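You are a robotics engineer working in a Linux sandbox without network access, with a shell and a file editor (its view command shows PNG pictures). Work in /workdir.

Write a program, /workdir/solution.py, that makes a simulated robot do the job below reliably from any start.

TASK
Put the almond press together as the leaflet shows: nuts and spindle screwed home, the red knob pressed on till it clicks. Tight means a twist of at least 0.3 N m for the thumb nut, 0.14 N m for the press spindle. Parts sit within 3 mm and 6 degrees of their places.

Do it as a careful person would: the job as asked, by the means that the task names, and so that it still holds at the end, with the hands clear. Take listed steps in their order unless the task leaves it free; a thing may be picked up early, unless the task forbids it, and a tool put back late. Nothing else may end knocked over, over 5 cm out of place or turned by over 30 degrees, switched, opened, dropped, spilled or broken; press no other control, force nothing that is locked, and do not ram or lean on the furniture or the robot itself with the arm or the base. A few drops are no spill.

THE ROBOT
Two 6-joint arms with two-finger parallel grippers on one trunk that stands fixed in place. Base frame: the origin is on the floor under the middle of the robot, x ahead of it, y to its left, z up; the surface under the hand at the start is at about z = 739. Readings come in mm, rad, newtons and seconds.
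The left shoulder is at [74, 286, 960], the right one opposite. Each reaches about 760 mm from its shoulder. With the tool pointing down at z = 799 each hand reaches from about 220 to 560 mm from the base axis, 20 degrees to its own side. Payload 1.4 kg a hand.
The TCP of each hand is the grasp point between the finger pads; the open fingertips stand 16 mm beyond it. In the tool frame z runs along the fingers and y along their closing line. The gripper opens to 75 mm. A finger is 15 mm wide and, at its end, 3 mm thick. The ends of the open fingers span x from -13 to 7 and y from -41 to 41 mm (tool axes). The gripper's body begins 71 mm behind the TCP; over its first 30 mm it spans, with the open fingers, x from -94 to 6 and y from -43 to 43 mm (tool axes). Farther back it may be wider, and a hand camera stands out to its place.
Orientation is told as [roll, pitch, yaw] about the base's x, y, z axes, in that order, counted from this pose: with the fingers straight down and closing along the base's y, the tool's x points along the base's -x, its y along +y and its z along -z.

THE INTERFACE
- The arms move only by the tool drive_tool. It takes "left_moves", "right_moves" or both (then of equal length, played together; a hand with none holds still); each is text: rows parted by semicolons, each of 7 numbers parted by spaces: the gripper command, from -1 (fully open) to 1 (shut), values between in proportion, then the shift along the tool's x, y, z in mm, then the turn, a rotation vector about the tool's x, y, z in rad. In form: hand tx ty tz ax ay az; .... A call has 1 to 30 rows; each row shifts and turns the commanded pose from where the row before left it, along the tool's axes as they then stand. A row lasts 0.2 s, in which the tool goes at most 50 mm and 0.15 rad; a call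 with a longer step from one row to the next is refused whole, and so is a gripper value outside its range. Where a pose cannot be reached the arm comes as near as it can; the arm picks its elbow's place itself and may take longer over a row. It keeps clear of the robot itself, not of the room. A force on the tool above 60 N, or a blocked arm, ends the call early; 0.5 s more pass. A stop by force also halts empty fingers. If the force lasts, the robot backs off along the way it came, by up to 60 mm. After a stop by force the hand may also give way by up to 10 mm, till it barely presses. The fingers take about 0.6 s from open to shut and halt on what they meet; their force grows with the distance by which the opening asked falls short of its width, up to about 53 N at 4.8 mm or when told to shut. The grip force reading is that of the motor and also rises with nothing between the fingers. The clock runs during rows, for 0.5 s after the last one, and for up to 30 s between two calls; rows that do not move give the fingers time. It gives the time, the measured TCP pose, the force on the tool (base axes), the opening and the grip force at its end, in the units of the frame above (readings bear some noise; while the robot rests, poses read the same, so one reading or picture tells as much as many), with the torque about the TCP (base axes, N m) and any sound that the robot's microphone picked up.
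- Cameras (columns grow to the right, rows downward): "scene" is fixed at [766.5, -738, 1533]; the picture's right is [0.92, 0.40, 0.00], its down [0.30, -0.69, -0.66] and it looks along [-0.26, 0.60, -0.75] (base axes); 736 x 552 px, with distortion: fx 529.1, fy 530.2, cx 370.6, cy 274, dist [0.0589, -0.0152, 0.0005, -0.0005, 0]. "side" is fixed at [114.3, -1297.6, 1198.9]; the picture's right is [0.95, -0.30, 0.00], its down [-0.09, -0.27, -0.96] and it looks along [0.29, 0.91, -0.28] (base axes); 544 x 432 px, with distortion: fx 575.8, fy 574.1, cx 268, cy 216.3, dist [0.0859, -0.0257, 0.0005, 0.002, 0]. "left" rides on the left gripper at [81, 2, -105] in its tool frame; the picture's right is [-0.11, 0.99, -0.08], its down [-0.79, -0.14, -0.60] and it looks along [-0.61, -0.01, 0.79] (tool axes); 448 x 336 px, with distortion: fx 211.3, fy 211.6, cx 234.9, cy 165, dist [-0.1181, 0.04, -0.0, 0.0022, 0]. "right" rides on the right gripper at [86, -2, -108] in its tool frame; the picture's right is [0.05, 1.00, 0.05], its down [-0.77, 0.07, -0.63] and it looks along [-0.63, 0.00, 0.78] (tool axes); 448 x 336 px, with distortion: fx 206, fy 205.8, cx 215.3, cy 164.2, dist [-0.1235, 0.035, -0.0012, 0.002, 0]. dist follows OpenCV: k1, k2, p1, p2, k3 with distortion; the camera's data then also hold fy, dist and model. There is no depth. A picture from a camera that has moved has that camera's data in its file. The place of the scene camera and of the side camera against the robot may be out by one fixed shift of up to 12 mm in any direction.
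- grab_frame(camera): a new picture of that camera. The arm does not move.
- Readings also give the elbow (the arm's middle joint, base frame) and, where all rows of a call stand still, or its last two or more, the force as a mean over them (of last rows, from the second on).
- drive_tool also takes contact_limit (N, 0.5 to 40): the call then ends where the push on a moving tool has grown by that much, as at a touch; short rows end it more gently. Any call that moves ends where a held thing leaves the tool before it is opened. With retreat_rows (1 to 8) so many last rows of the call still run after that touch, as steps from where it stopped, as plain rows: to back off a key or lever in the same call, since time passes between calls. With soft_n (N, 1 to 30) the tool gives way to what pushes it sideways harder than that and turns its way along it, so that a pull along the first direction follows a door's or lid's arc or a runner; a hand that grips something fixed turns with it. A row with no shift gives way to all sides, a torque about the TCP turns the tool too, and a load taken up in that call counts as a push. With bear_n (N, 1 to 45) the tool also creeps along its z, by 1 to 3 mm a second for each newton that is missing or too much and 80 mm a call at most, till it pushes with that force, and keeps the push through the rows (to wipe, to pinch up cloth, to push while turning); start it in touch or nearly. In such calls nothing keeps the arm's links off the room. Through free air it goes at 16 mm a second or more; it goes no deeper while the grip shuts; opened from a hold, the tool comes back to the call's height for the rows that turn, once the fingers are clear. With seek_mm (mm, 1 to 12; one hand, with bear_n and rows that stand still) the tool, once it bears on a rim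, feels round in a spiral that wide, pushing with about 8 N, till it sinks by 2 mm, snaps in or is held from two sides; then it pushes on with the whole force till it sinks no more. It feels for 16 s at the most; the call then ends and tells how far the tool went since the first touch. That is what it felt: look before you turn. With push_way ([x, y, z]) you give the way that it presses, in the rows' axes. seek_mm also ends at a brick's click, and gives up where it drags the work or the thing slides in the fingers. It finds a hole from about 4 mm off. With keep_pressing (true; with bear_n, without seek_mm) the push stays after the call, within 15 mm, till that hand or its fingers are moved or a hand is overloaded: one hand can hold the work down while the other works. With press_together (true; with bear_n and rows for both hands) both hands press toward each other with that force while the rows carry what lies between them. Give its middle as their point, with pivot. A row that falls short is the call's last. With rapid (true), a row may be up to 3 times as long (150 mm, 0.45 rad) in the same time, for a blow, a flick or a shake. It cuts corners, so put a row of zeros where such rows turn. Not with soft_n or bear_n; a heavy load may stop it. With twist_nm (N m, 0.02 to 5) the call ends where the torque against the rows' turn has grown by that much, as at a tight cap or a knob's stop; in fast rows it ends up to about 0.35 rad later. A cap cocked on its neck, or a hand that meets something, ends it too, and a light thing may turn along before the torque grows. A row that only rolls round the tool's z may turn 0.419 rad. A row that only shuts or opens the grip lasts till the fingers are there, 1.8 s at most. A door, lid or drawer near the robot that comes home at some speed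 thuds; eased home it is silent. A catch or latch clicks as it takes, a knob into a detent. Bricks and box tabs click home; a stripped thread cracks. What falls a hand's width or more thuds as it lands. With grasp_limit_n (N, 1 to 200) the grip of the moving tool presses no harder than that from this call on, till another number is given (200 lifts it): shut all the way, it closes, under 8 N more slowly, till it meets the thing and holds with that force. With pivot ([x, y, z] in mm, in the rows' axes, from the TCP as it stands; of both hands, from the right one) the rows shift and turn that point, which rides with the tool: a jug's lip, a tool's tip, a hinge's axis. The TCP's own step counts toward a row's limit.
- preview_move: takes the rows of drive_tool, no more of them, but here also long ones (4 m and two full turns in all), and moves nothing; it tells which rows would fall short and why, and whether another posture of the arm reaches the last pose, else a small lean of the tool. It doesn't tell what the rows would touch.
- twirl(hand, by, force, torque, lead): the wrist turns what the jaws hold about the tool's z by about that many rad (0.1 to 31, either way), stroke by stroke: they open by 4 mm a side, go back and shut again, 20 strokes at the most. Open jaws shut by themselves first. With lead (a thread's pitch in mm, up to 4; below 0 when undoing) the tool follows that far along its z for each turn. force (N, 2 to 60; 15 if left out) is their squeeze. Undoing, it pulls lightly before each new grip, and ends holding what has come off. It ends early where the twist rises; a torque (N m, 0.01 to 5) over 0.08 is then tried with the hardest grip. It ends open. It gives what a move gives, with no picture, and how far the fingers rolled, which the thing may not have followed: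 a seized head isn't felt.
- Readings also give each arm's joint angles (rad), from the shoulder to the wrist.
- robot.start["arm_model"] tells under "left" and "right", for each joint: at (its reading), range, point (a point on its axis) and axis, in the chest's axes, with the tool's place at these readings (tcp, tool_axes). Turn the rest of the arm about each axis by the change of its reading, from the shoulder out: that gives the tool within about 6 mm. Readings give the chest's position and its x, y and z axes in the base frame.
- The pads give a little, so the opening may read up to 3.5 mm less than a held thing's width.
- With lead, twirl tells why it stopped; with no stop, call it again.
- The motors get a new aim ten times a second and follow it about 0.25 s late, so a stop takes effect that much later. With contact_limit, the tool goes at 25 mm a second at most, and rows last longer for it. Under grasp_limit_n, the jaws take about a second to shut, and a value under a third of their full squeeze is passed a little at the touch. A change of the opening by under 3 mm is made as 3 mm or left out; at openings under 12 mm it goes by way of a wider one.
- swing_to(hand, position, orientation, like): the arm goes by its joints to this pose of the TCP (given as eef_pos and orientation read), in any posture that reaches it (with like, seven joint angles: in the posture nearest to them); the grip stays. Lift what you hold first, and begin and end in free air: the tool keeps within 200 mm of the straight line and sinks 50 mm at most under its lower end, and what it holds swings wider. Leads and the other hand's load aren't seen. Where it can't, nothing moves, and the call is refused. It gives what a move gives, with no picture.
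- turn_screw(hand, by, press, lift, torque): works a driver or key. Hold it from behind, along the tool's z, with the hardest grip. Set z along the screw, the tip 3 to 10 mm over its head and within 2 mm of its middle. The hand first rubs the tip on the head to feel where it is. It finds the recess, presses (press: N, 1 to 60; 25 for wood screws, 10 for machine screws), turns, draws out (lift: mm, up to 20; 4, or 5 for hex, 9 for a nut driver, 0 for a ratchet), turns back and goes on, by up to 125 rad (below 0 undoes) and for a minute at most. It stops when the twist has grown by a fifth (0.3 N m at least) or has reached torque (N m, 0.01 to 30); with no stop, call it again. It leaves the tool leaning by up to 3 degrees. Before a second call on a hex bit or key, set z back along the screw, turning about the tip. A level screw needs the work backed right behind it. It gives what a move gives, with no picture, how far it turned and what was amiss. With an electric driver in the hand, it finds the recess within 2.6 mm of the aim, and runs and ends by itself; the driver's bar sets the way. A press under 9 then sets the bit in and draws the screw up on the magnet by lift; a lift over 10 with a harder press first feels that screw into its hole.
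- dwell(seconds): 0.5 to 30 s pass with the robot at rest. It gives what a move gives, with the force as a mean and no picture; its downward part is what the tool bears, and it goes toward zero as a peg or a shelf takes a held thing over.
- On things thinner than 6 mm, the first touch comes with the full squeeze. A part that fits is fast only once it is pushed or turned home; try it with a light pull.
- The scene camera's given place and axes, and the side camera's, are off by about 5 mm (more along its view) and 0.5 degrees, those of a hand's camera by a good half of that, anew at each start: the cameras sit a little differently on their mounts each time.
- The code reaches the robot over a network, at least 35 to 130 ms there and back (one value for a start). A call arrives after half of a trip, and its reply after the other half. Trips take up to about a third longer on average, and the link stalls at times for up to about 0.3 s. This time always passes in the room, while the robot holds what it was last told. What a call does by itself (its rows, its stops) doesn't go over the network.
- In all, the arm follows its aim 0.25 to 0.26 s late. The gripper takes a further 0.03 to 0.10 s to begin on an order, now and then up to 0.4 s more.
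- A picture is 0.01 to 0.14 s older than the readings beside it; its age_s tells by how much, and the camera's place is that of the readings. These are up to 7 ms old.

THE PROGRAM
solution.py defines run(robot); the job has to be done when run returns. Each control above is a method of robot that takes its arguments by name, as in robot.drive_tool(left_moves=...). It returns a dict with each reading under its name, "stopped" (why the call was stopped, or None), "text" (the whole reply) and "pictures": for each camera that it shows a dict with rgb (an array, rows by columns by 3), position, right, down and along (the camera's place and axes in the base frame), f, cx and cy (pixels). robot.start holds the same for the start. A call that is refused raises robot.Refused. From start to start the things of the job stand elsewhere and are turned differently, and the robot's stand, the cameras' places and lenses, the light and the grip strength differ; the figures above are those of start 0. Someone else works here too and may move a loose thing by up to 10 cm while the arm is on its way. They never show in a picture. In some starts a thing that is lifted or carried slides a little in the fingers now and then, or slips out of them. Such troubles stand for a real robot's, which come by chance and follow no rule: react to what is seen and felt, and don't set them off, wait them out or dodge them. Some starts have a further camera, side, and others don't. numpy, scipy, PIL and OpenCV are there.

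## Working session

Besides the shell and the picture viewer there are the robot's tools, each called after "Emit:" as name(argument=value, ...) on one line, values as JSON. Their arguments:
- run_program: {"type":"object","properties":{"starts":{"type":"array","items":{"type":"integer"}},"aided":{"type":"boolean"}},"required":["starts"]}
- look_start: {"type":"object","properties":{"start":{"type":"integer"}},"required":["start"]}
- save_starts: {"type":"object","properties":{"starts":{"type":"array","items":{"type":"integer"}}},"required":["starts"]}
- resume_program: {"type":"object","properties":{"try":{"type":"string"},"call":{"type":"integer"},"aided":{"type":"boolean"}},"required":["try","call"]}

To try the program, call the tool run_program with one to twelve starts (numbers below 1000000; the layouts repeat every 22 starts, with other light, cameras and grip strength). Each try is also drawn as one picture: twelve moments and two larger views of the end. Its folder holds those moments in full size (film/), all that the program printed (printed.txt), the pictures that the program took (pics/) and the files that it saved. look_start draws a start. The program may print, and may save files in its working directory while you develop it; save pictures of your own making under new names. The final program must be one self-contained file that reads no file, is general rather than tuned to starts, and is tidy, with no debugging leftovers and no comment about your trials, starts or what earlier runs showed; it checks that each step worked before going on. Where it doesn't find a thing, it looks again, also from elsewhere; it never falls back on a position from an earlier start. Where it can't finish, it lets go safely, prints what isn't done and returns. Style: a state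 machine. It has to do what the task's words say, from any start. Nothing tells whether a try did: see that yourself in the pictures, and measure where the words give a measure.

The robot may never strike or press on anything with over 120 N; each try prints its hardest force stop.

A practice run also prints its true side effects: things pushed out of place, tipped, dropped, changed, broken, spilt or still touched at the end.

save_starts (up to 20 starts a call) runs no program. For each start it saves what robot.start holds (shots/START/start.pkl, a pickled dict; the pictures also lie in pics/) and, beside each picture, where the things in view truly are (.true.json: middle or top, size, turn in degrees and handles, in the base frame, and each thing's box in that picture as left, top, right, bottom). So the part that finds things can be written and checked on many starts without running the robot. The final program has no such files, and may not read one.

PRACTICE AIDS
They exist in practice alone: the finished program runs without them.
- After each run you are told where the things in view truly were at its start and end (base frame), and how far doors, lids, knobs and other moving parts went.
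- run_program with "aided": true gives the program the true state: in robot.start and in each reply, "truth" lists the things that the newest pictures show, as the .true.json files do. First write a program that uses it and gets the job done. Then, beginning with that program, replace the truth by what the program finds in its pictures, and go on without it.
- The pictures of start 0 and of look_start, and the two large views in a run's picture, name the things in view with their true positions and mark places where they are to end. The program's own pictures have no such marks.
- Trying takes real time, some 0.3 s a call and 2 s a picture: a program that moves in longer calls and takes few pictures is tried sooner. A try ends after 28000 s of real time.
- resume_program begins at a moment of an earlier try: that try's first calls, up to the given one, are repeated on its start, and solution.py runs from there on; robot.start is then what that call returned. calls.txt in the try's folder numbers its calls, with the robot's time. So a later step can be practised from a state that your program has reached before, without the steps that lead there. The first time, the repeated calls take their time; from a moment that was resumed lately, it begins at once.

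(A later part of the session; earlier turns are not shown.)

```bash
cd /workdir && ls && wc -l src/*.py
```

```text
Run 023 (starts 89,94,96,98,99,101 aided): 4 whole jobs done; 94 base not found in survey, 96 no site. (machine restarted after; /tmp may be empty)
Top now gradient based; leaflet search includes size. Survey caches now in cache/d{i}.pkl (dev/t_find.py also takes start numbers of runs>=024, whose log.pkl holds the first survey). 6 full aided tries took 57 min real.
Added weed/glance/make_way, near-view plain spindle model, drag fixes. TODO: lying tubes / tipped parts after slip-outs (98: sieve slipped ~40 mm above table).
cache
ck
dev
pics
runs
shots
solution.py
src
start0
v
   101 src/00_head.py
   137 src/10_solids.py
    47 src/15_shapes.py
   188 src/20_picture.py
    92 src/30_belief.py
    58 src/35_kinematics.py
   275 src/40_arm.py
   209 src/50_world.py
   110 src/55_routes.py
   279 src/60_finding.py
   113 src/65_looking.py
   123 src/70_gripping.py
   206 src/75_handling.py
   144 src/80_arranging.py
    86 src/82_raking.py
   106 src/85_fastening.py
   183 src/90_job.py
  2457 total
```

```bash
cd /workdir && cat src/00_head.py src/35_kinematics.py src/40_arm.py
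```

```text
"""Puts the almond press together as its leaflet shows."""

import collections
import contextlib
import copy
import functools
import itertools
import math

import cv2
import numpy as np
from scipy import ndimage
from scipy.spatial import ConvexHull
from scipy.spatial.transform import Rotation

PI = math.pi
UP = np.array([0.0, 0.0, 1.0])


# ---------------------------------------------------------------- poses

def turn(axis, angle):
    """Rotations about x, y or z (0, 1, 2) by one angle or by an array of them."""
    i, j = (axis + 1) % 3, (axis + 2) % 3
    R = np.zeros(np.shape(angle) + (3, 3))
    R[..., axis, axis] = 1
    R[..., i, i] = R[..., j, j] = np.cos(angle)
    R[..., j, i] = np.sin(angle)
    R[..., i, j] = -R[..., j, i]
    return R


rx, ry, rz = (functools.partial(turn, axis) for axis in range(3))


def rot(vector):
    return cv2.Rodrigues(np.array(vector, float))[0]


def rotvec(R):
    return Rotation.from_matrix(R).as_rotvec()


def swing(a, b):
    """The least rotation that turns the unit vector a into b."""
    axis = np.cross(a, b)
    return rot(unit(axis) * math.atan2(norm(axis), a @ b))


def pose(R=np.eye(3), p=(0, 0, 0)):
    T = np.zeros(np.broadcast_shapes(R.shape[:-2], np.shape(p)[:-1]) + (4, 4))
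    T[..., :3, :3], T[..., :3, 3], T[..., 3, 3] = R, p, 1
    return T


def shift(x=0.0, y=0.0, z=0.0):
    return pose(p=(x, y, z))


def inv(T):
    return pose(T[:3, :3].T, -T[:3, :3].T @ T[:3, 3])


def apply(T, points):
    origin = T[:3, 3] if T.ndim == 2 else T[..., None, :3, 3]
    return np.asarray(points, float) @ T[..., :3, :3].swapaxes(-1, -2) + origin


def nudge(T, twist):
    """T shifted by twist[:3] and turned about its own origin by twist[3:], in outer axes."""
    return pose(rot(twist[3:]) @ T[:3, :3], T[:3, 3] + twist[:3])


def gap(A, B):
    """The twist that nudges A onto B."""
    return np.concatenate([B[:3, 3] - A[:3, 3], rotvec(B[:3, :3] @ A[:3, :3].T)])


def norm(v):
    return np.linalg.norm(v, axis=-1)


def unit(v):
    return v / (norm(v)[..., None] + 1e-12)


def wrap(angle, period=2 * PI):
    return (angle + period / 2) % period - period / 2


def bearing(v):
    return math.atan2(v[1], v[0])


def heading(angle):
    return np.array([math.cos(angle), math.sin(angle), 0.0])


def lean(T):
    """Angle between a pose's z axis and the vertical."""
    return math.acos(np.clip(T[2, 2], -1, 1))
# ---------------------------------------------------------------- kinematics

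SHOULDER = {"left": np.array([60.0, 300.0, 960.0]), "right": np.array([60.0, -300.0, 960.0])}
JOINT_LOW = np.array([-1.75, -1.1, 0.36, -1.5, -1.5, -2.0])
JOINT_HIGH = np.array([1.75, 1.95, 2.9, 1.49, 1.5, 2.0])
UPPER_ARM, FOREARM, WRIST, HAND = 264.0, np.array([-60.0, 0.0, 245.0]), 73.95, np.array([44.0, 0.0, 166.3])
FINGERS_DOWN = np.diag([-1.0, 1.0, -1.0])


def forward(side, q):
    """For joint angles (..., 6): the tool's pose, a point on each joint's axis, and those axes."""
    q0, q1, q2, q3, q4, q5 = np.moveaxis(q, -1, 0)
    turret = rz(q0)
    shoulder = SHOULDER[side] + 20 * turret[..., 0]
    elbow = shoulder + UPPER_ARM * (turret @ ry(q1))[..., 2]
    wrist = elbow + turret @ ry(q1 + q2) @ FOREARM
    pitched = turret @ ry(q1 + q2 + q3)
    knuckle = wrist + WRIST * pitched[..., 2]
    R = pitched @ rx(q4) @ rz(q5)
    points = np.stack([SHOULDER[side] + 0 * elbow, shoulder, elbow, wrist, knuckle, knuckle], -2)
    axes = np.stack([turret[..., 2], *[turret[..., 1]] * 3, pitched[..., 0], R[..., 2]], -2)
    return pose(R, knuckle + R @ HAND), points, axes


def inverse(side, T):
    """Joint angles for tool poses (..., 4, 4); nan where the arm is too short."""
    x, y, z = np.moveaxis(T[..., :3, 3] - T[..., :3, :3] @ HAND - SHOULDER[side], -1, 0)
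    q0 = np.arctan2(y, x)
    R = rz(-q0) @ T[..., :3, :3]
    q4 = -np.arcsin(np.clip(R[..., 1, 2], -1, 1))
    pitch = np.arctan2(R[..., 0, 2], R[..., 2, 2]) % (2 * PI)
    rolled = rx(-q4) @ ry(-pitch) @ R
    out, up = np.hypot(x, y) - 20 - WRIST * np.sin(pitch), z - WRIST * np.cos(pitch)
    a, b = UPPER_ARM, norm(FOREARM)
    cosine = (out ** 2 + up ** 2 - a * a - b * b) / (2 * a * b)
    bend = np.arccos(np.where(abs(cosine) <= 1, cosine, np.nan))
    q1 = np.arctan2(out, up) - np.arctan2(b * np.sin(bend), a + b * cosine)
    q2 = bend - math.atan2(FOREARM[0], FOREARM[2])
    return np.stack([q0, q1, q2, pitch - q1 - q2, q4, np.arctan2(rolled[..., 1, 0], rolled[..., 0, 0])], -1)


def jacobian(side, q):
    """The TCP's twist for a unit turn of each joint, as columns."""
    T, points, axes = forward(side, q)
    return turn_twists(points - T[:3, 3], axes)


def own_weight(side, q):
    """Roughly the torques (N m) that the arm's own weight puts on its joints."""
    T, points, axes = forward(side, q)
    lumps = ((points[..., 2, :], 1.2, 2), (points[..., 3, :], 1.0, 3), (points[..., 4, :] + 50 * T[..., :3, 2], 1.0, 5))
    return sum(9.8e-3 * mass * np.cross(at[..., None, :] - points, axes)[..., 2] * (np.arange(6) < joints)
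               for at, mass, joints in lumps)


def hand_axes(toward, tilt=0.0, roll=0.0):
    """Tool axes with the fingers leaning by `tilt` from straight down toward a bearing."""
    return rz(toward) @ ry(-tilt) @ FINGERS_DOWN @ rz(roll)
# ---------------------------------------------------------------- the arms

class Trouble(Exception):
    """A step did not go as planned."""


class Slip(Trouble):
    """The jaws have lost their hold."""


WIDE_OPEN, HARDEST = 75.0, 200.0
ROW_TIME = 0.2
STIFFNESS = np.array([80.0, 80.0, 80.0, 10.0, 10.0, 10.0])  # N m per rad
FRICTION = np.array([7, 6, 4, 20, 18, 16]) * 1e-3  # rad by which a moving joint trails its aim
FRICTION_PER_NM = np.array([0, 2.7, 2.7, 12, 12, 0]) * 1e-3

# How an arm truly stands against its readings: rows of six numbers, with their spreads.
MOUNT, OFFSET, FLEX, PLAY, SLACK = range(5)
ARM_ERRORS = np.array([[0, 0, -3, 0, -0.014, 0], [0] * 6, [0, 0, 0, 0.012, 0.012, 0],
                       [0.003, 0, 0, 0.001, 0.003, 0.002], [0] * 6])
ARM_SIGMAS = np.array([[10, 3, 4, 0.004, 0.006, 0], [0.01, 0.01, 0.01, 0.04, 0.03, 0.04],
                       [0, 0.001, 0.001, 0.008, 0.008, 0], [0.001, 0, 0, 0.001, 0.001, 0.001],
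                       [0.002, 0.002, 0.003, 0.004, 0.003, 0.003]])

# Balls (x, y, z, radius) that cover a finger, y counted outward from its pad, and the rest of the hand.
FINGER_BALLS = np.array([
    (5.5, 1.5, 13.5, 2), (-5, 1.5, 13.5, 2), (0, 1.5, 13.5, 2), (5.5, 2, 5, 2.5), (-2, 2, 5, 2.5), (-10, 2, 5, 2.5),
    (5, 3, -5, 3), (-5, 3, -5, 3), (-16, 3, -5, 3), (4, 4, -15, 4), (-9, 4, -15, 4), (-22, 4, -15, 4),
    (2, 6, -27, 6), (-14, 6, -27, 6), (-29, 6, -27, 6), (-1, 9, -40, 9), (-19, 9, -40, 9), (-36, 9, -40, 9),
    (-3, 12, -56, 13), (-26, 12, -56, 13), (-48, 12, -56, 13), (-68, 12, -58, 13), (-87, 12, -61, 13)], float)
HAND_BALLS = np.array([
    *[(x, y, -82, 20) for x in (-11, -44, -77) for y in (-30, 0, 30)],
    *[(-44, 0, z, 34) for z in (-115, -145, -175)], *[(x, 0, -116, 10) for x in (5, 25, 45, 65)]], float)


def eased(count):
    """Shares of a way, one for each row, that set out and arrive gently."""
    return (1 - np.cos(PI * np.arange(1, count + 1) / count)) / 2


def senses_along(start, path):
    """Which way each joint has to be pulled: before it sets out, and then at each point of the path."""
    senses = np.zeros((len(path) + 1, 6))
    for row, goal in zip(senses[1:], path):
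        moves = abs(goal - start) > 7e-4
        row[:] = np.sign(goal - start) * moves
        start = np.where(moves, goal, start)
    for rows in (senses[::-1], senses):
        for before, row in zip(rows, rows[1:]):
            row[:] = np.where(row == 0, before, row)
    return senses


class Arm(Estimate):
    """One arm. Its methods speak of true poses and joint angles, and allow for the joints' friction."""

    def __init__(self, world, side, reply):
        super().__init__(world.belief, ARM_ERRORS, ARM_SIGMAS.ravel())
        self.world, self.side = world, side
        self.motor = self.angles_in(reply)
        self.lash = np.zeros(6)
        self.extra_lag = np.zeros((2, 6))
        self.aim = None
        self.asked, self.opening = WIDE_OPEN, reply[f"{side}_opening"]
        self.held, self.slipped = None, False
        self.load, self.push = 0.0, np.zeros(6)
        self.lens = Picture(side, reply["pictures"][side])
        bracket = inv(forward(side, self.motor)[0]) @ self.lens.told
        self.camera = Frame(world.belief, self, bracket, [3, 3, 3, 0.005, 0.005, 0.005])

    # ---- where it is

    def angles_in(self, reply):
        q = np.array(reply[f"{self.side}_joint angles"], float)[[0, 1, 3, 4, 5, 6]] - [0, 0, 0, 0, PI / 2, 0]
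        if self.side == "left":
            q[[0, 4, 5]] *= -1
        axes = Rotation.from_euler("xyz", reply[f"{self.side}_orientation"]).as_matrix() @ FINGERS_DOWN
        weights = np.repeat([0.007, 1.3], 3)
        J = weights[:, None] * jacobian(self.side, q)
        miss = weights * gap(forward(self.side, q)[0], pose(axes, reply[f"{self.side}_eef_pos"]))
        return q + np.linalg.solve(J.T @ J + np.eye(6), J.T @ miss)

    def read(self, reply):
        motor = self.angles_in(reply)
        moved, self.motor = motor - self.motor, motor
        self.lash = np.clip(self.lash + moved / 0.003, -1, 1)
        keep = np.ones((5, 6))
        keep[SLACK] = math.exp(-norm(moved) / 0.5)
        self.value = self.value * keep
        self.loosen((ARM_SIGMAS * np.sqrt(1 - keep ** 2)).ravel(), keep.ravel())
        self.opening = reply[f"{self.side}_opening"]

    def correct(self, error):
        self.value = self.value + error.reshape(5, 6)

    def bias(self, q):
        return self.value[OFFSET] + self.value[FLEX] * own_weight(self.side, q) + self.value[SLACK]

    @property
    def q(self):
        return self.motor + self.bias(self.motor) - self.value[PLAY] * self.lash

    @property
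    def mount(self):
        return nudge(pose(p=SHOULDER[self.side]), self.value[MOUNT]) @ pose(p=-SHOULDER[self.side])

    @property
    def T(self):
        return self.tool_at(self.q)

    def tool_at(self, q):
        return self.mount @ forward(self.side, q)[0]

    def solve(self, T):
        """Joint angles for tool poses; nan where they are out of reach."""
        q = inverse(self.side, inv(self.mount) @ T)
        motor = q - self.value[OFFSET]
        return np.where(((motor > JOINT_LOW) & (motor < JOINT_HIGH)).all(-1, keepdims=True), q, np.nan)

    def twists(self):
        _, points, axes = forward(self.side, self.q)
        joints = turn_twists(apply(self.mount, points), axes)
        return self.link(np.hstack([pose_twists(np.eye(3), SHOULDER[self.side]), joints,
                                    joints * own_weight(self.side, self.motor), -joints * self.lash, joints]))

    def bodies(self):
        """The two fingers, then the rest of the arm."""
        T, points, axes = forward(self.side, self.q)
        T, (_, shoulder, elbow, wrist, knuckle, _) = self.mount @ T, apply(self.mount, points)
        crook = elbow + 58 * np.cross(unit(wrist - elbow), axes[2])
        limbs = ((knuckle, knuckle - 88 * axes[4], 32), (wrist - 35 * axes[3], wrist + 35 * axes[3], 34),
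                 (crook, wrist, 30), (elbow - 45 * axes[2], elbow + 45 * axes[2], 45), (shoulder, elbow, 34))
        return [*(Body(FINGERS[s], T @ shift(y=s * self.opening / 2)) for s in (-1, 1)), Body(PALM, T),
                Body(HAND_CAMERA, T @ self.camera.value), *(limb(*ends) for ends in limbs)]

    def balls(self, q, opening):
        """Middles (n, m, 3) and radii (m) of balls that cover the arm at joint angles (n, 6)."""
        T, points, axes = forward(self.side, q)
        fingers = [(FINGER_BALLS + [0, opening / 2, 0, 0]) * [1, s, 1, 1] for s in (-1, 1)]
        hand = np.vstack([*fingers, HAND_BALLS, [*apply(self.camera.value, [0, 0, -12]), 19]])
        _, shoulder, elbow, wrist, knuckle, _ = points.swapaxes(0, 1)
        crook = elbow + 58 * np.cross(unit(wrist - elbow), axes[:, 2])
        limbs = [knuckle - 58 * axes[:, 4], *np.linspace(wrist, crook, 7), *np.linspace(elbow, shoulder, 7)[:4]]
        middles = np.concatenate([apply(T, hand[:, :3]), np.stack(limbs, 1)], 1)
        return apply(self.mount, middles), np.concatenate([hand[:, 3], np.full(len(limbs), 44.0)])

    # ---- moving it

    def give(self, q, wrench):
        """How far the aims have to lead for the TCP to exert a force (N) and a torque (N m)."""
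        return jacobian(self.side, q).T @ (np.repeat([1e-3, 1.0], 3) * wrench) / STIFFNESS

    def lead(self, q, sense):
        """How far the aims have to lead for the joints to move in these senses."""
        band = FRICTION + FRICTION_PER_NM * abs(own_weight(self.side, q))
        learnt = (self.extra_lag[0] * (1 - sense) + self.extra_lag[1] * (1 + sense)) / 2
        return sense * band + learnt + self.give(q, np.array([0, 0, self.load, 0, 0, 0]))

    def take_over(self):
        """Sets the aim, which rows only shift, to where the arm stands."""
        T = forward(self.side, np.clip(self.motor, JOINT_LOW, JOINT_HIGH))[0]
        self.aim, self.push = inverse(self.side, T), np.zeros(6)
        orientation = Rotation.from_matrix(T[:3, :3] @ FINGERS_DOWN).as_euler("xyz")
        self.world.call("swing_to", hand=self.side, position=T[:3, 3].tolist(), orientation=orientation.tolist())

    def rows(self, aims):
        """Each row's text and the aim at its end."""
        last, before = self.aim, forward(self.side, self.aim)[0]
        for aim in aims:
            whole = gap(before, forward(self.side, aim)[0])
            for q in np.linspace(last, aim, 2 + int(max(norm(whole[:3]) / 45, norm(whole[3:]) / 0.135)))[1:]:
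                after = forward(self.side, q)[0]
                numbers = [1 - 2 * self.asked / WIDE_OPEN, *gap(np.eye(4), inv(before) @ after)]
                yield " ".join(f"{number:.6f}" for number in numbers), q
                before = after
            last = aim

    def send(self, aims, **options):
        rows = list(self.rows(np.clip(aims, JOINT_LOW - 0.015, JOINT_HIGH + 0.015)))
        for first in range(0, len(rows), 30):
            texts, ends = zip(*rows[first:first + 30])
            reply = self.world.call("drive_tool", **{f"{self.side}_moves": "; ".join(texts)}, **options)
            self.aim = ends[-1]
            if reply["stopped"] or ("out of reach" in reply["text"] and not options):
                why = reply["stopped"] or "out of reach"
                self.slipped = "left the tool" in why
                self.take_over()
                raise (Slip if self.slipped else Trouble)(f"the {self.side} arm stopped: {why}")

    def follow(self, path, settle=2, wrench=None, touching=False):
        """Moves through joint angles, one a row, and builds up `wrench` along the way."""
        play = self.value[PLAY]
        links = np.vstack([self.motor - play * self.lash, path - self.bias(path - self.value[OFFSET])])
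        senses = senses_along(links[0], links[1:])
        motors = links + play * np.where(senses == 0, self.lash, senses)
        aims = [motor + self.lead(motor, sense) for motor, sense in zip(motors, senses)]
        pushes = np.linspace(self.push, np.zeros(6) if wrench is None else wrench, len(aims))
        aims, self.push = [aim + self.give(aim, push) for aim, push in zip(aims, pushes)], pushes[-1]
        before = self.motor
        self.send(aims + aims[-1:] * settle)
        turned = np.where(senses[-1] > 0, links[-1] - links.min(0), links.max(0) - links[-1]) > 0.008
        self.lash = np.where(turned & (senses[0] != senses[-1]), senses[-1], self.lash)
        if wrench is None and not touching:
            self.learn(motors[-1] - self.motor, senses[-1], turned | ((self.motor - before) * senses[-1] > 0.0015))

    def learn(self, short, sense, moved):
        """Notes by how much the joints fell short; one that has not budged needs a little more yet."""
        if abs(short).max() > 0.07:
            self.take_over()
            raise Trouble(f"the {self.side} arm is held back")
        change = np.where(moved, 0.7 * short, sense * 0.0025)
        self.extra_lag = np.clip(self.extra_lag + change * [sense < 0, sense > 0], -0.03, 0.03)

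    def line(self, T, speed):
        """Joint angles along the straight way to T, at about `speed` mm/s."""
        start = self.T
        way = gap(start, T)
        count = max(2, math.ceil(max(norm(way[:3]), 200 * norm(way[3:])) / (speed * ROW_TIME)))
        return self.through([nudge(start, share * way) for share in eased(count)])

    def through(self, poses):
        path = self.solve(np.array(poses))
        if np.isnan(path[-1]).any():
            raise Trouble(f"the {self.side} arm does not reach there")
        return path[~np.isnan(path[:, 0])]

    def move(self, T, speed=60.0, within=None):
        """Goes straight to T, and mends what is left till the TCP is `within` so many mm."""
        self.follow(self.line(T, speed), settle=3 if within else 1)
        for _ in range(4 if within else 0):
            left = gap(self.T, T)
            if norm(left[:3]) < within and norm(left[3:]) < 0.012 * within:
                break
            self.follow(self.line(T, 15.0), settle=3)

    def pinpoint(self, T, spot):
        """Joint angles that put a spot of the tool's frame where it lies at the tool pose T.

        The turret and the elbow, which move in jerks, stay as they are.
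        """
        q, free, asked = self.q, [1, 3, 4, 5], [0, 1, 2, 5]
        for _ in range(3):
            now = self.tool_at(q) @ pose(p=spot)
            _, points, axes = forward(self.side, q)
            J = turn_twists(apply(self.mount, points) - now[:3, 3], axes)[asked][:, free] * [[1], [1], [1], [80]]
            miss = gap(now, T @ pose(p=spot))[asked] * [1, 1, 1, 80]
            q[free] += np.linalg.solve(J.T @ J + 200 * np.eye(4), J.T @ miss)
        return q

    def turn_joints(self, goal, rows, **options):
        self.follow(np.linspace(self.q, goal, rows + 1)[1:], **options)

    def reach(self, points):
        """Level distance from the shoulder."""
        return norm(np.asarray(points)[..., :2] - self.mount[:2, 3] - SHOULDER[self.side] @ self.mount[:2, :3].T)

    def shut(self, squeeze):
        self.asked, self.slipped = 0.0, False
        self.send([self.aim] * 3, grasp_limit_n=squeeze)

    def open(self, opening):
        """Opening from a hold may reset the robot's aim."""
        self.asked = min(opening, WIDE_OPEN)
        self.send([self.aim] * 2, grasp_limit_n=HARDEST)
        self.take_over()

    def relax(self):
        """Takes all push off the joints."""
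        self.push = np.zeros(6)
        self.send(np.linspace(self.aim, self.motor + self.lead(self.motor, np.zeros(6)), 5)[1:])


def limb(a, b, radius):
    along = unit(b - a)
    return Body([Round(FINGER, radius, 0, norm(b - a))], pose(swing(UP, along), a))
```

```bash
cd /workdir && cat src/50_world.py src/55_routes.py
```

```text
# ---------------------------------------------------------------- the room as the cameras show it

def flat(across, turn=0.0, height=0.05, tip=0.0):
    """Sigmas of a pose that is mostly free in the level plane."""
    return np.array([across, across, height, tip, tip, turn])


STAND = Body([box(FINGER, (-140, 172), (-445, 445), (815, 863), False), Round(FINGER, 35, 860, 1600, at=(-40, 0)),
              *(Round(FINGER, 45, 860, 990, at=at[:2]) for at in SHOULDER.values())], np.eye(4))


class Thing(Frame):
    """A thing of the kit. It rides on the table, on the press's base or on a hand."""

    def __init__(self, world, kind):
        super().__init__(world.belief, world.table, np.eye(4), np.zeros(6))
        self.kind = kind
        self.scale = Estimate(world.belief, np.ones(1), [0.04]) if kind == "leaflet" else world.scale
        self.found = False
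        self.seat = None

    @property
    def at(self):
        return self.T[:3, 3]

    def body(self, T=None):
        return Body(SHAPES[self.kind], self.T if T is None else T, self.scale.value[0])

    def play(self, point, sigmas):
        """Modes of error for shifts, and for turns about a point of the parent's frame."""
        return pose_twists(np.eye(3), point - self.value[:3, 3]) * sigmas

    def point(self, x=0.0, y=0.0, z=0.0):
        """The thing's pose, shifted by nominal lengths along its own axes."""
        return self.T @ pose(p=self.scale.value * [x, y, z])


class Finger:
    """Lets a finger be measured like a thing, which tells how its hand's camera sits."""

    def __init__(self, arm, s):
        self.arm, self.s, self.twists, self.scale = arm, s, arm.twists, None

    def body(self):
        return Body(FINGERS[self.s], self.arm.T @ shift(y=self.s * self.arm.opening / 2))


class Sighting:
    """One thing in one picture."""

    def __init__(self, thing, picture, camera, screens):
        self.thing, self.picture = thing, picture
        body = thing.body()
        others = [b for b in screens if b.solids is not body.solids or norm(b.T[:3, 3] - body.T[:3, 3]) > 1e-6]
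        self.outline = Outline(picture, camera, body, others)

    def link(self, camera_twists):
        """How the thing's twist against the camera, and its size, follow from the filter's errors."""
        twists = self.thing.twists() - camera_twists
        return np.vstack([twists, self.thing.scale.link([[1.0]]) if self.thing.scale else 0 * twists[:1]])

    def motion(self, camera):
        """Pixel motion (n, 2, 7) for that twist and size."""
        body, outline = self.thing.body(), self.outline
        outline.place(camera, body)
        return np.dstack([outline.motion(np.zeros(3)), outline.growth(body.T[:3, 3])])

    def evidence(self, camera, reach):
        """Normal equations for them. Each edge as a whole may seem a little off, and so may the thing."""
        outline, motion = self.outline, self.motion(camera)
        offset, clear = outline.match(reach)
        weight = 4 * clear * np.where(outline.border, 1, 0.3) / (1 + (offset / (0.4 * reach)) ** 2)
        curves = outline.curve[:, None] == np.unique(outline.curve)
        doubts = np.hstack([curves * math.hypot(0.35, 0.3 / outline.pixel), 0.15 * outline.normals])
        rows = np.column_stack([np.einsum("ni,nid->nd", outline.normals, motion), offset, doubts])
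        H = rows.T @ (rows * weight[:, None])
        H = H[:8, :8] - H[:8, 8:] @ np.linalg.solve(H[8:, 8:] + np.eye(len(H) - 8), H[8:, :8])
        return H[:7, :7], H[:7, 7]

    def quality(self, camera, within=1.2):
        """The share of the outline that lies on an edge of the picture."""
        self.outline.place(camera, self.thing.body())
        offset, clear = self.outline.match(within + 0.8)
        return float(np.mean(((abs(offset) < within) & (clear > 0.25))[self.outline.border]))


class World:
    """The robot, its cameras and the things, kept up to date from readings and pictures."""

    def __init__(self, robot):
        self.robot, start = robot, robot.start
        self.rng = np.random.default_rng(1)
        self.belief = Belief()
        self.scale = Estimate(self.belief, np.ones(1), [0.025])
        self.table = Frame(self.belief, None, shift(z=739), flat(0, height=8))
        self.arms = {side: Arm(self, side, start) for side in SHOULDER}
        self.fixed = [name for name in ("scene", "side") if name in start["pictures"]]
        self.cameras = {side: arm.camera for side, arm in self.arms.items()}
        for name in self.fixed:
            told = Picture(name, start["pictures"][name]).told
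            self.cameras[name] = Frame(self.belief, None, told, [7, 7, 7, 0.007, 0.007, 0.007])
        self.things = [Thing(self, kind) for kind in [*SHAPES, "tube", "nut"]]
        self.reply, self.heard = start, ""
        self.top, self.walls = None, []

    def call(self, control, **arguments):
        try:
            reply = getattr(self.robot, control)(**arguments)
        except self.robot.Refused as refusal:
            raise Trouble(f"{control} was refused: {refusal}") from refusal
        if control != "grab_frame":
            self.heard += reply["text"]
            self.read(reply)
        return reply

    def read(self, reply):
        self.reply = reply
        for arm in self.arms.values():
            arm.read(reply)

    def picture(self, camera):
        return Picture(camera, self.call("grab_frame", camera=camera)["pictures"][camera])

    def all(self, kind):
        return [thing for thing in self.things if thing.kind == kind]

    def the(self, kind):
        return self.all(kind)[0]

    def known(self):
        return [thing for thing in self.things if thing.found]

    def other(self, arm):
        return next(other for other in self.arms.values() if other is not arm)

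    @property
    def size(self):
        return self.scale.value[0]

    @property
    def level(self):
        return self.table.T[2, 3]

    def robot_bodies(self):
        return [STAND, *(body for arm in self.arms.values() for body in arm.bodies())]

    def sightings(self, picture, things):
        camera = self.cameras[picture.camera].T
        screens = [thing.body() for thing in self.known()] + self.robot_bodies()
        sightings = [Sighting(thing, picture, camera, screens) for thing in things]
        return [sighting for sighting in sightings if sighting.outline.border.sum() >= 6]

    def fit(self, picture, things, least=0.4, roam=np.inf):
        """Lays the things' outlines on the picture and learns from those that fit at `least` so well.

        Returns the quality of the fit for each thing that ought to show.
        """
        belief, camera = self.belief, self.cameras[picture.camera]
        sightings = self.sightings(picture, things)
        if not sightings:
            return {}
        saved, twists = belief.save(), camera.twists()
        links = [s.link(twists) for s in sightings]
        modes = belief.modes(np.vstack(links))
        motions = [s.motion(camera.T) @ (link @ modes) for s, link in zip(sightings, links)]
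        drawn = best_draw([s.outline for s in sightings], motions, self.rng, roam)
        belief.correct(modes @ drawn)
        qualities = {}
        for reaches, within in (((4, 3), 1.8), ((2, 1.5, 1.5), 1.2)):
            sightings, twists = self.sightings(picture, [s.thing for s in sightings]), camera.twists()
            links = [s.link(twists) @ modes for s in sightings]
            for reach in reaches:
                H, g, eye = np.eye(len(drawn)), -drawn, camera.T
                for sighting, link in zip(sightings, links):
                    matrix, vector = sighting.evidence(eye, reach)
                    H, g = H + link.T @ matrix @ link, g + link.T @ vector
                step = np.linalg.solve(H, g)
                drawn = drawn + step
                belief.correct(modes @ step)
            qualities.update({s.thing: s.quality(camera.T, within) for s in sightings})
            sightings = [s for s in sightings if qualities[s.thing] >= least]
            if not sightings:
                belief.restore(saved)
                return qualities
        belief.spread -= modes @ (np.eye(len(H)) - np.linalg.inv(H)) @ modes.T
        return qualities

    def anchor(self, picture, but=(), roam=np.inf):
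        """Settles where the picture was taken from, by the things that are nearest in it."""
        camera = self.cameras[picture.camera].T
        things = [thing for thing in self.known() if thing not in but and thing.kind != "leaflet"
                  and picture.within(picture.project(apply(inv(camera), thing.at)), -100)]
        things.sort(key=lambda thing: (thing.kind != "base") * norm(thing.at - camera[:3, 3]))
        return self.fit(picture, things[:16 if picture.camera in self.fixed else 9], 0.45, roam)

    def track(self, picture, thing, doubts):
        """Measures a thing that may have shifted, trying ever wider doubts. None if it is hidden."""
        start = self.belief.save()
        best, outcome = None, start
        for sigmas in doubts:
            self.belief.restore(start)
            thing.loosen(sigmas)
            quality = self.fit(picture, [thing]).get(thing)
            if quality is not None and (best is None or quality > best + 0.1):
                best, outcome = quality, self.belief.save() if quality >= 0.4 else start
            if best is None or best > 0.85:
                break
        self.belief.restore(outcome)
        return best
# ---------------------------------------------------------------- getting about

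class Space:
    """What one arm has to keep clear of."""

    def __init__(self, arm, but=(), extra=(), alone=False):
        world = arm.world
        self.arm, self.level = arm, world.level
        self.bodies = [thing.body() for thing in world.known() if thing not in but and thing is not arm.held]
        self.shunned = [] if alone else world.other(arm).bodies()
        self.bodies += [STAND, *world.walls, *extra, *self.shunned]

    def gaps(self, middles, radii, table=True):
        """For each set of balls, its least distance to anything, up to 40 mm."""
        gaps = np.minimum(middles[..., 2] - table * self.level, radii + 40)
        for body in self.bodies:
            berth = 25 * (body in self.shunned)
            near = norm(middles - body.middle) < body.extent + berth + gaps
            if near.any():
                gaps[near] = np.minimum(gaps[near], body.distance(middles[near]) - berth)
        return (gaps - radii).min(-1)

    def clearance(self, path, opening=None):
        """The same for the arm, with what it holds, at each of some joint angles."""
        arm = self.arm
        gaps = self.gaps(*arm.balls(path, arm.opening if opening is None else opening))
        if arm.held:
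            cargo = arm.held.body(arm.held.value).skin()
            gaps = np.minimum(gaps, self.gaps(apply(arm.tool_at(path), cargo), np.zeros(len(cargo))))
        return gaps


def roomy(arm, q):
    """Whether joint angles leave some room to their limits."""
    motor = q - arm.value[OFFSET]
    return ((motor > JOINT_LOW + [0.06, 0.06, 0.14, 0.06, 0.06, 0.08]) & (motor < JOINT_HIGH - 0.06)).all(-1)


def tucked(bearing_out, roll=0.0):
    """Joint angles with the hand drawn in, high above everything on the table."""
    return np.array([bearing_out, -0.3, 1.78, 1.3, 0.0, roll])


def raised(q, by):
    return np.clip(q + by * np.array([0, -1, 0.35, 0.65, 0, 0]), JOINT_LOW + 0.05, JOINT_HIGH - 0.05)


def paced(side, corners):
    """A path through joint angles, one point for each row, and how far (mm) the hand has come at each."""
    fine = np.vstack([np.linspace(a, b, 12) for a, b in zip(corners, corners[1:])])
    T, points, _ = forward(side, fine)
    turning = norm(np.diff(T[:, :3, :3], axis=0).reshape(-1, 9)) / math.sqrt(2)
    steps = np.max([norm(np.diff(T[:, :3, 3], axis=0)), norm(np.diff(points[:, 3], axis=0)), 250 * turning,
                    250 * abs(np.diff(fine, axis=0)).max(1)], axis=0)
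    lengths = np.concatenate([[0], np.cumsum(steps)])
    come = lengths[-1] * eased(3 + int(lengths[-1] / 21))
    return np.column_stack([np.interp(come, lengths, joint) for joint in fine.T]), come


def route(arm, goal, margin=25.0):
    """The shortest path found to some joint angles that keeps clear, or None."""
    space, start, rng = Space(arm), arm.q, arm.world.rng

    def ways_out(q):
        lifts = [[raised(q, by)] for by in (0.12, 0.25, 0.45, 0.7)]
        return [[], *lifts, *(lift + [tucked(q[0], q[5])] for lift in [[], lifts[1]])]

    ways = [[start, *out, *back[::-1], goal] for out in ways_out(start) for back in ways_out(goal)]
    ways.sort(key=lambda way: norm(np.diff(way, axis=0) * [2, 2, 1.5, 1, 1, 0.3]).sum())
    for _ in range(80):
        corners = [raised(q + rng.normal(0, 0.2, 6), rng.uniform(0, 0.7)) for q in (start, goal)]
        ways.append([start, *corners, goal])
    first, last = space.clearance(np.array([start, goal]))
    best, least_lack = None, 12.0
    for way in ways:
        path, come = paced(arm.side, way)
        gaps = space.clearance(path)
        lack = (np.minimum(margin, np.minimum(first + 0.2 * come, last + 0.2 * (come[-1] - come))) - gaps).max()
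        if lack < least_lack and gaps.min() > min(first - 1, last - 1, 6):
            best, least_lack = path, lack
            if lack < 2:
                break
    return best


def travel(arm, goal):
    if abs(goal - arm.q).max() > 0.015:
        path = route(arm, goal)
        if path is None:
            raise Trouble(f"no clear way for the {arm.side} arm")
        arm.follow(path)


def tuck(arm, outward=0.6):
    """Draws the hand in, and turns the arm `outward` as far as the walls let it."""
    goals = np.array([tucked(angle * np.sign(SHOULDER[arm.side][1])) for angle in np.linspace(-0.2, outward, 5)])
    middles, radii = arm.balls(goals, WIDE_OPEN)
    free = [all((wall.distance(balls) > radii + 70).all() for wall in arm.world.walls) for balls in middles]
    goal = goals[max(sum(free) - 1, 0)]
    if abs(goal - arm.q).max() > 0.08:
        travel(arm, goal)


def make_way(arm):
    """Gets the other arm out of this one's way, if need be after this one has got out of the other's."""
    try:
        tuck(arm.world.other(arm))
    except Trouble:
        tuck(arm)
        tuck(arm.world.other(arm))
```

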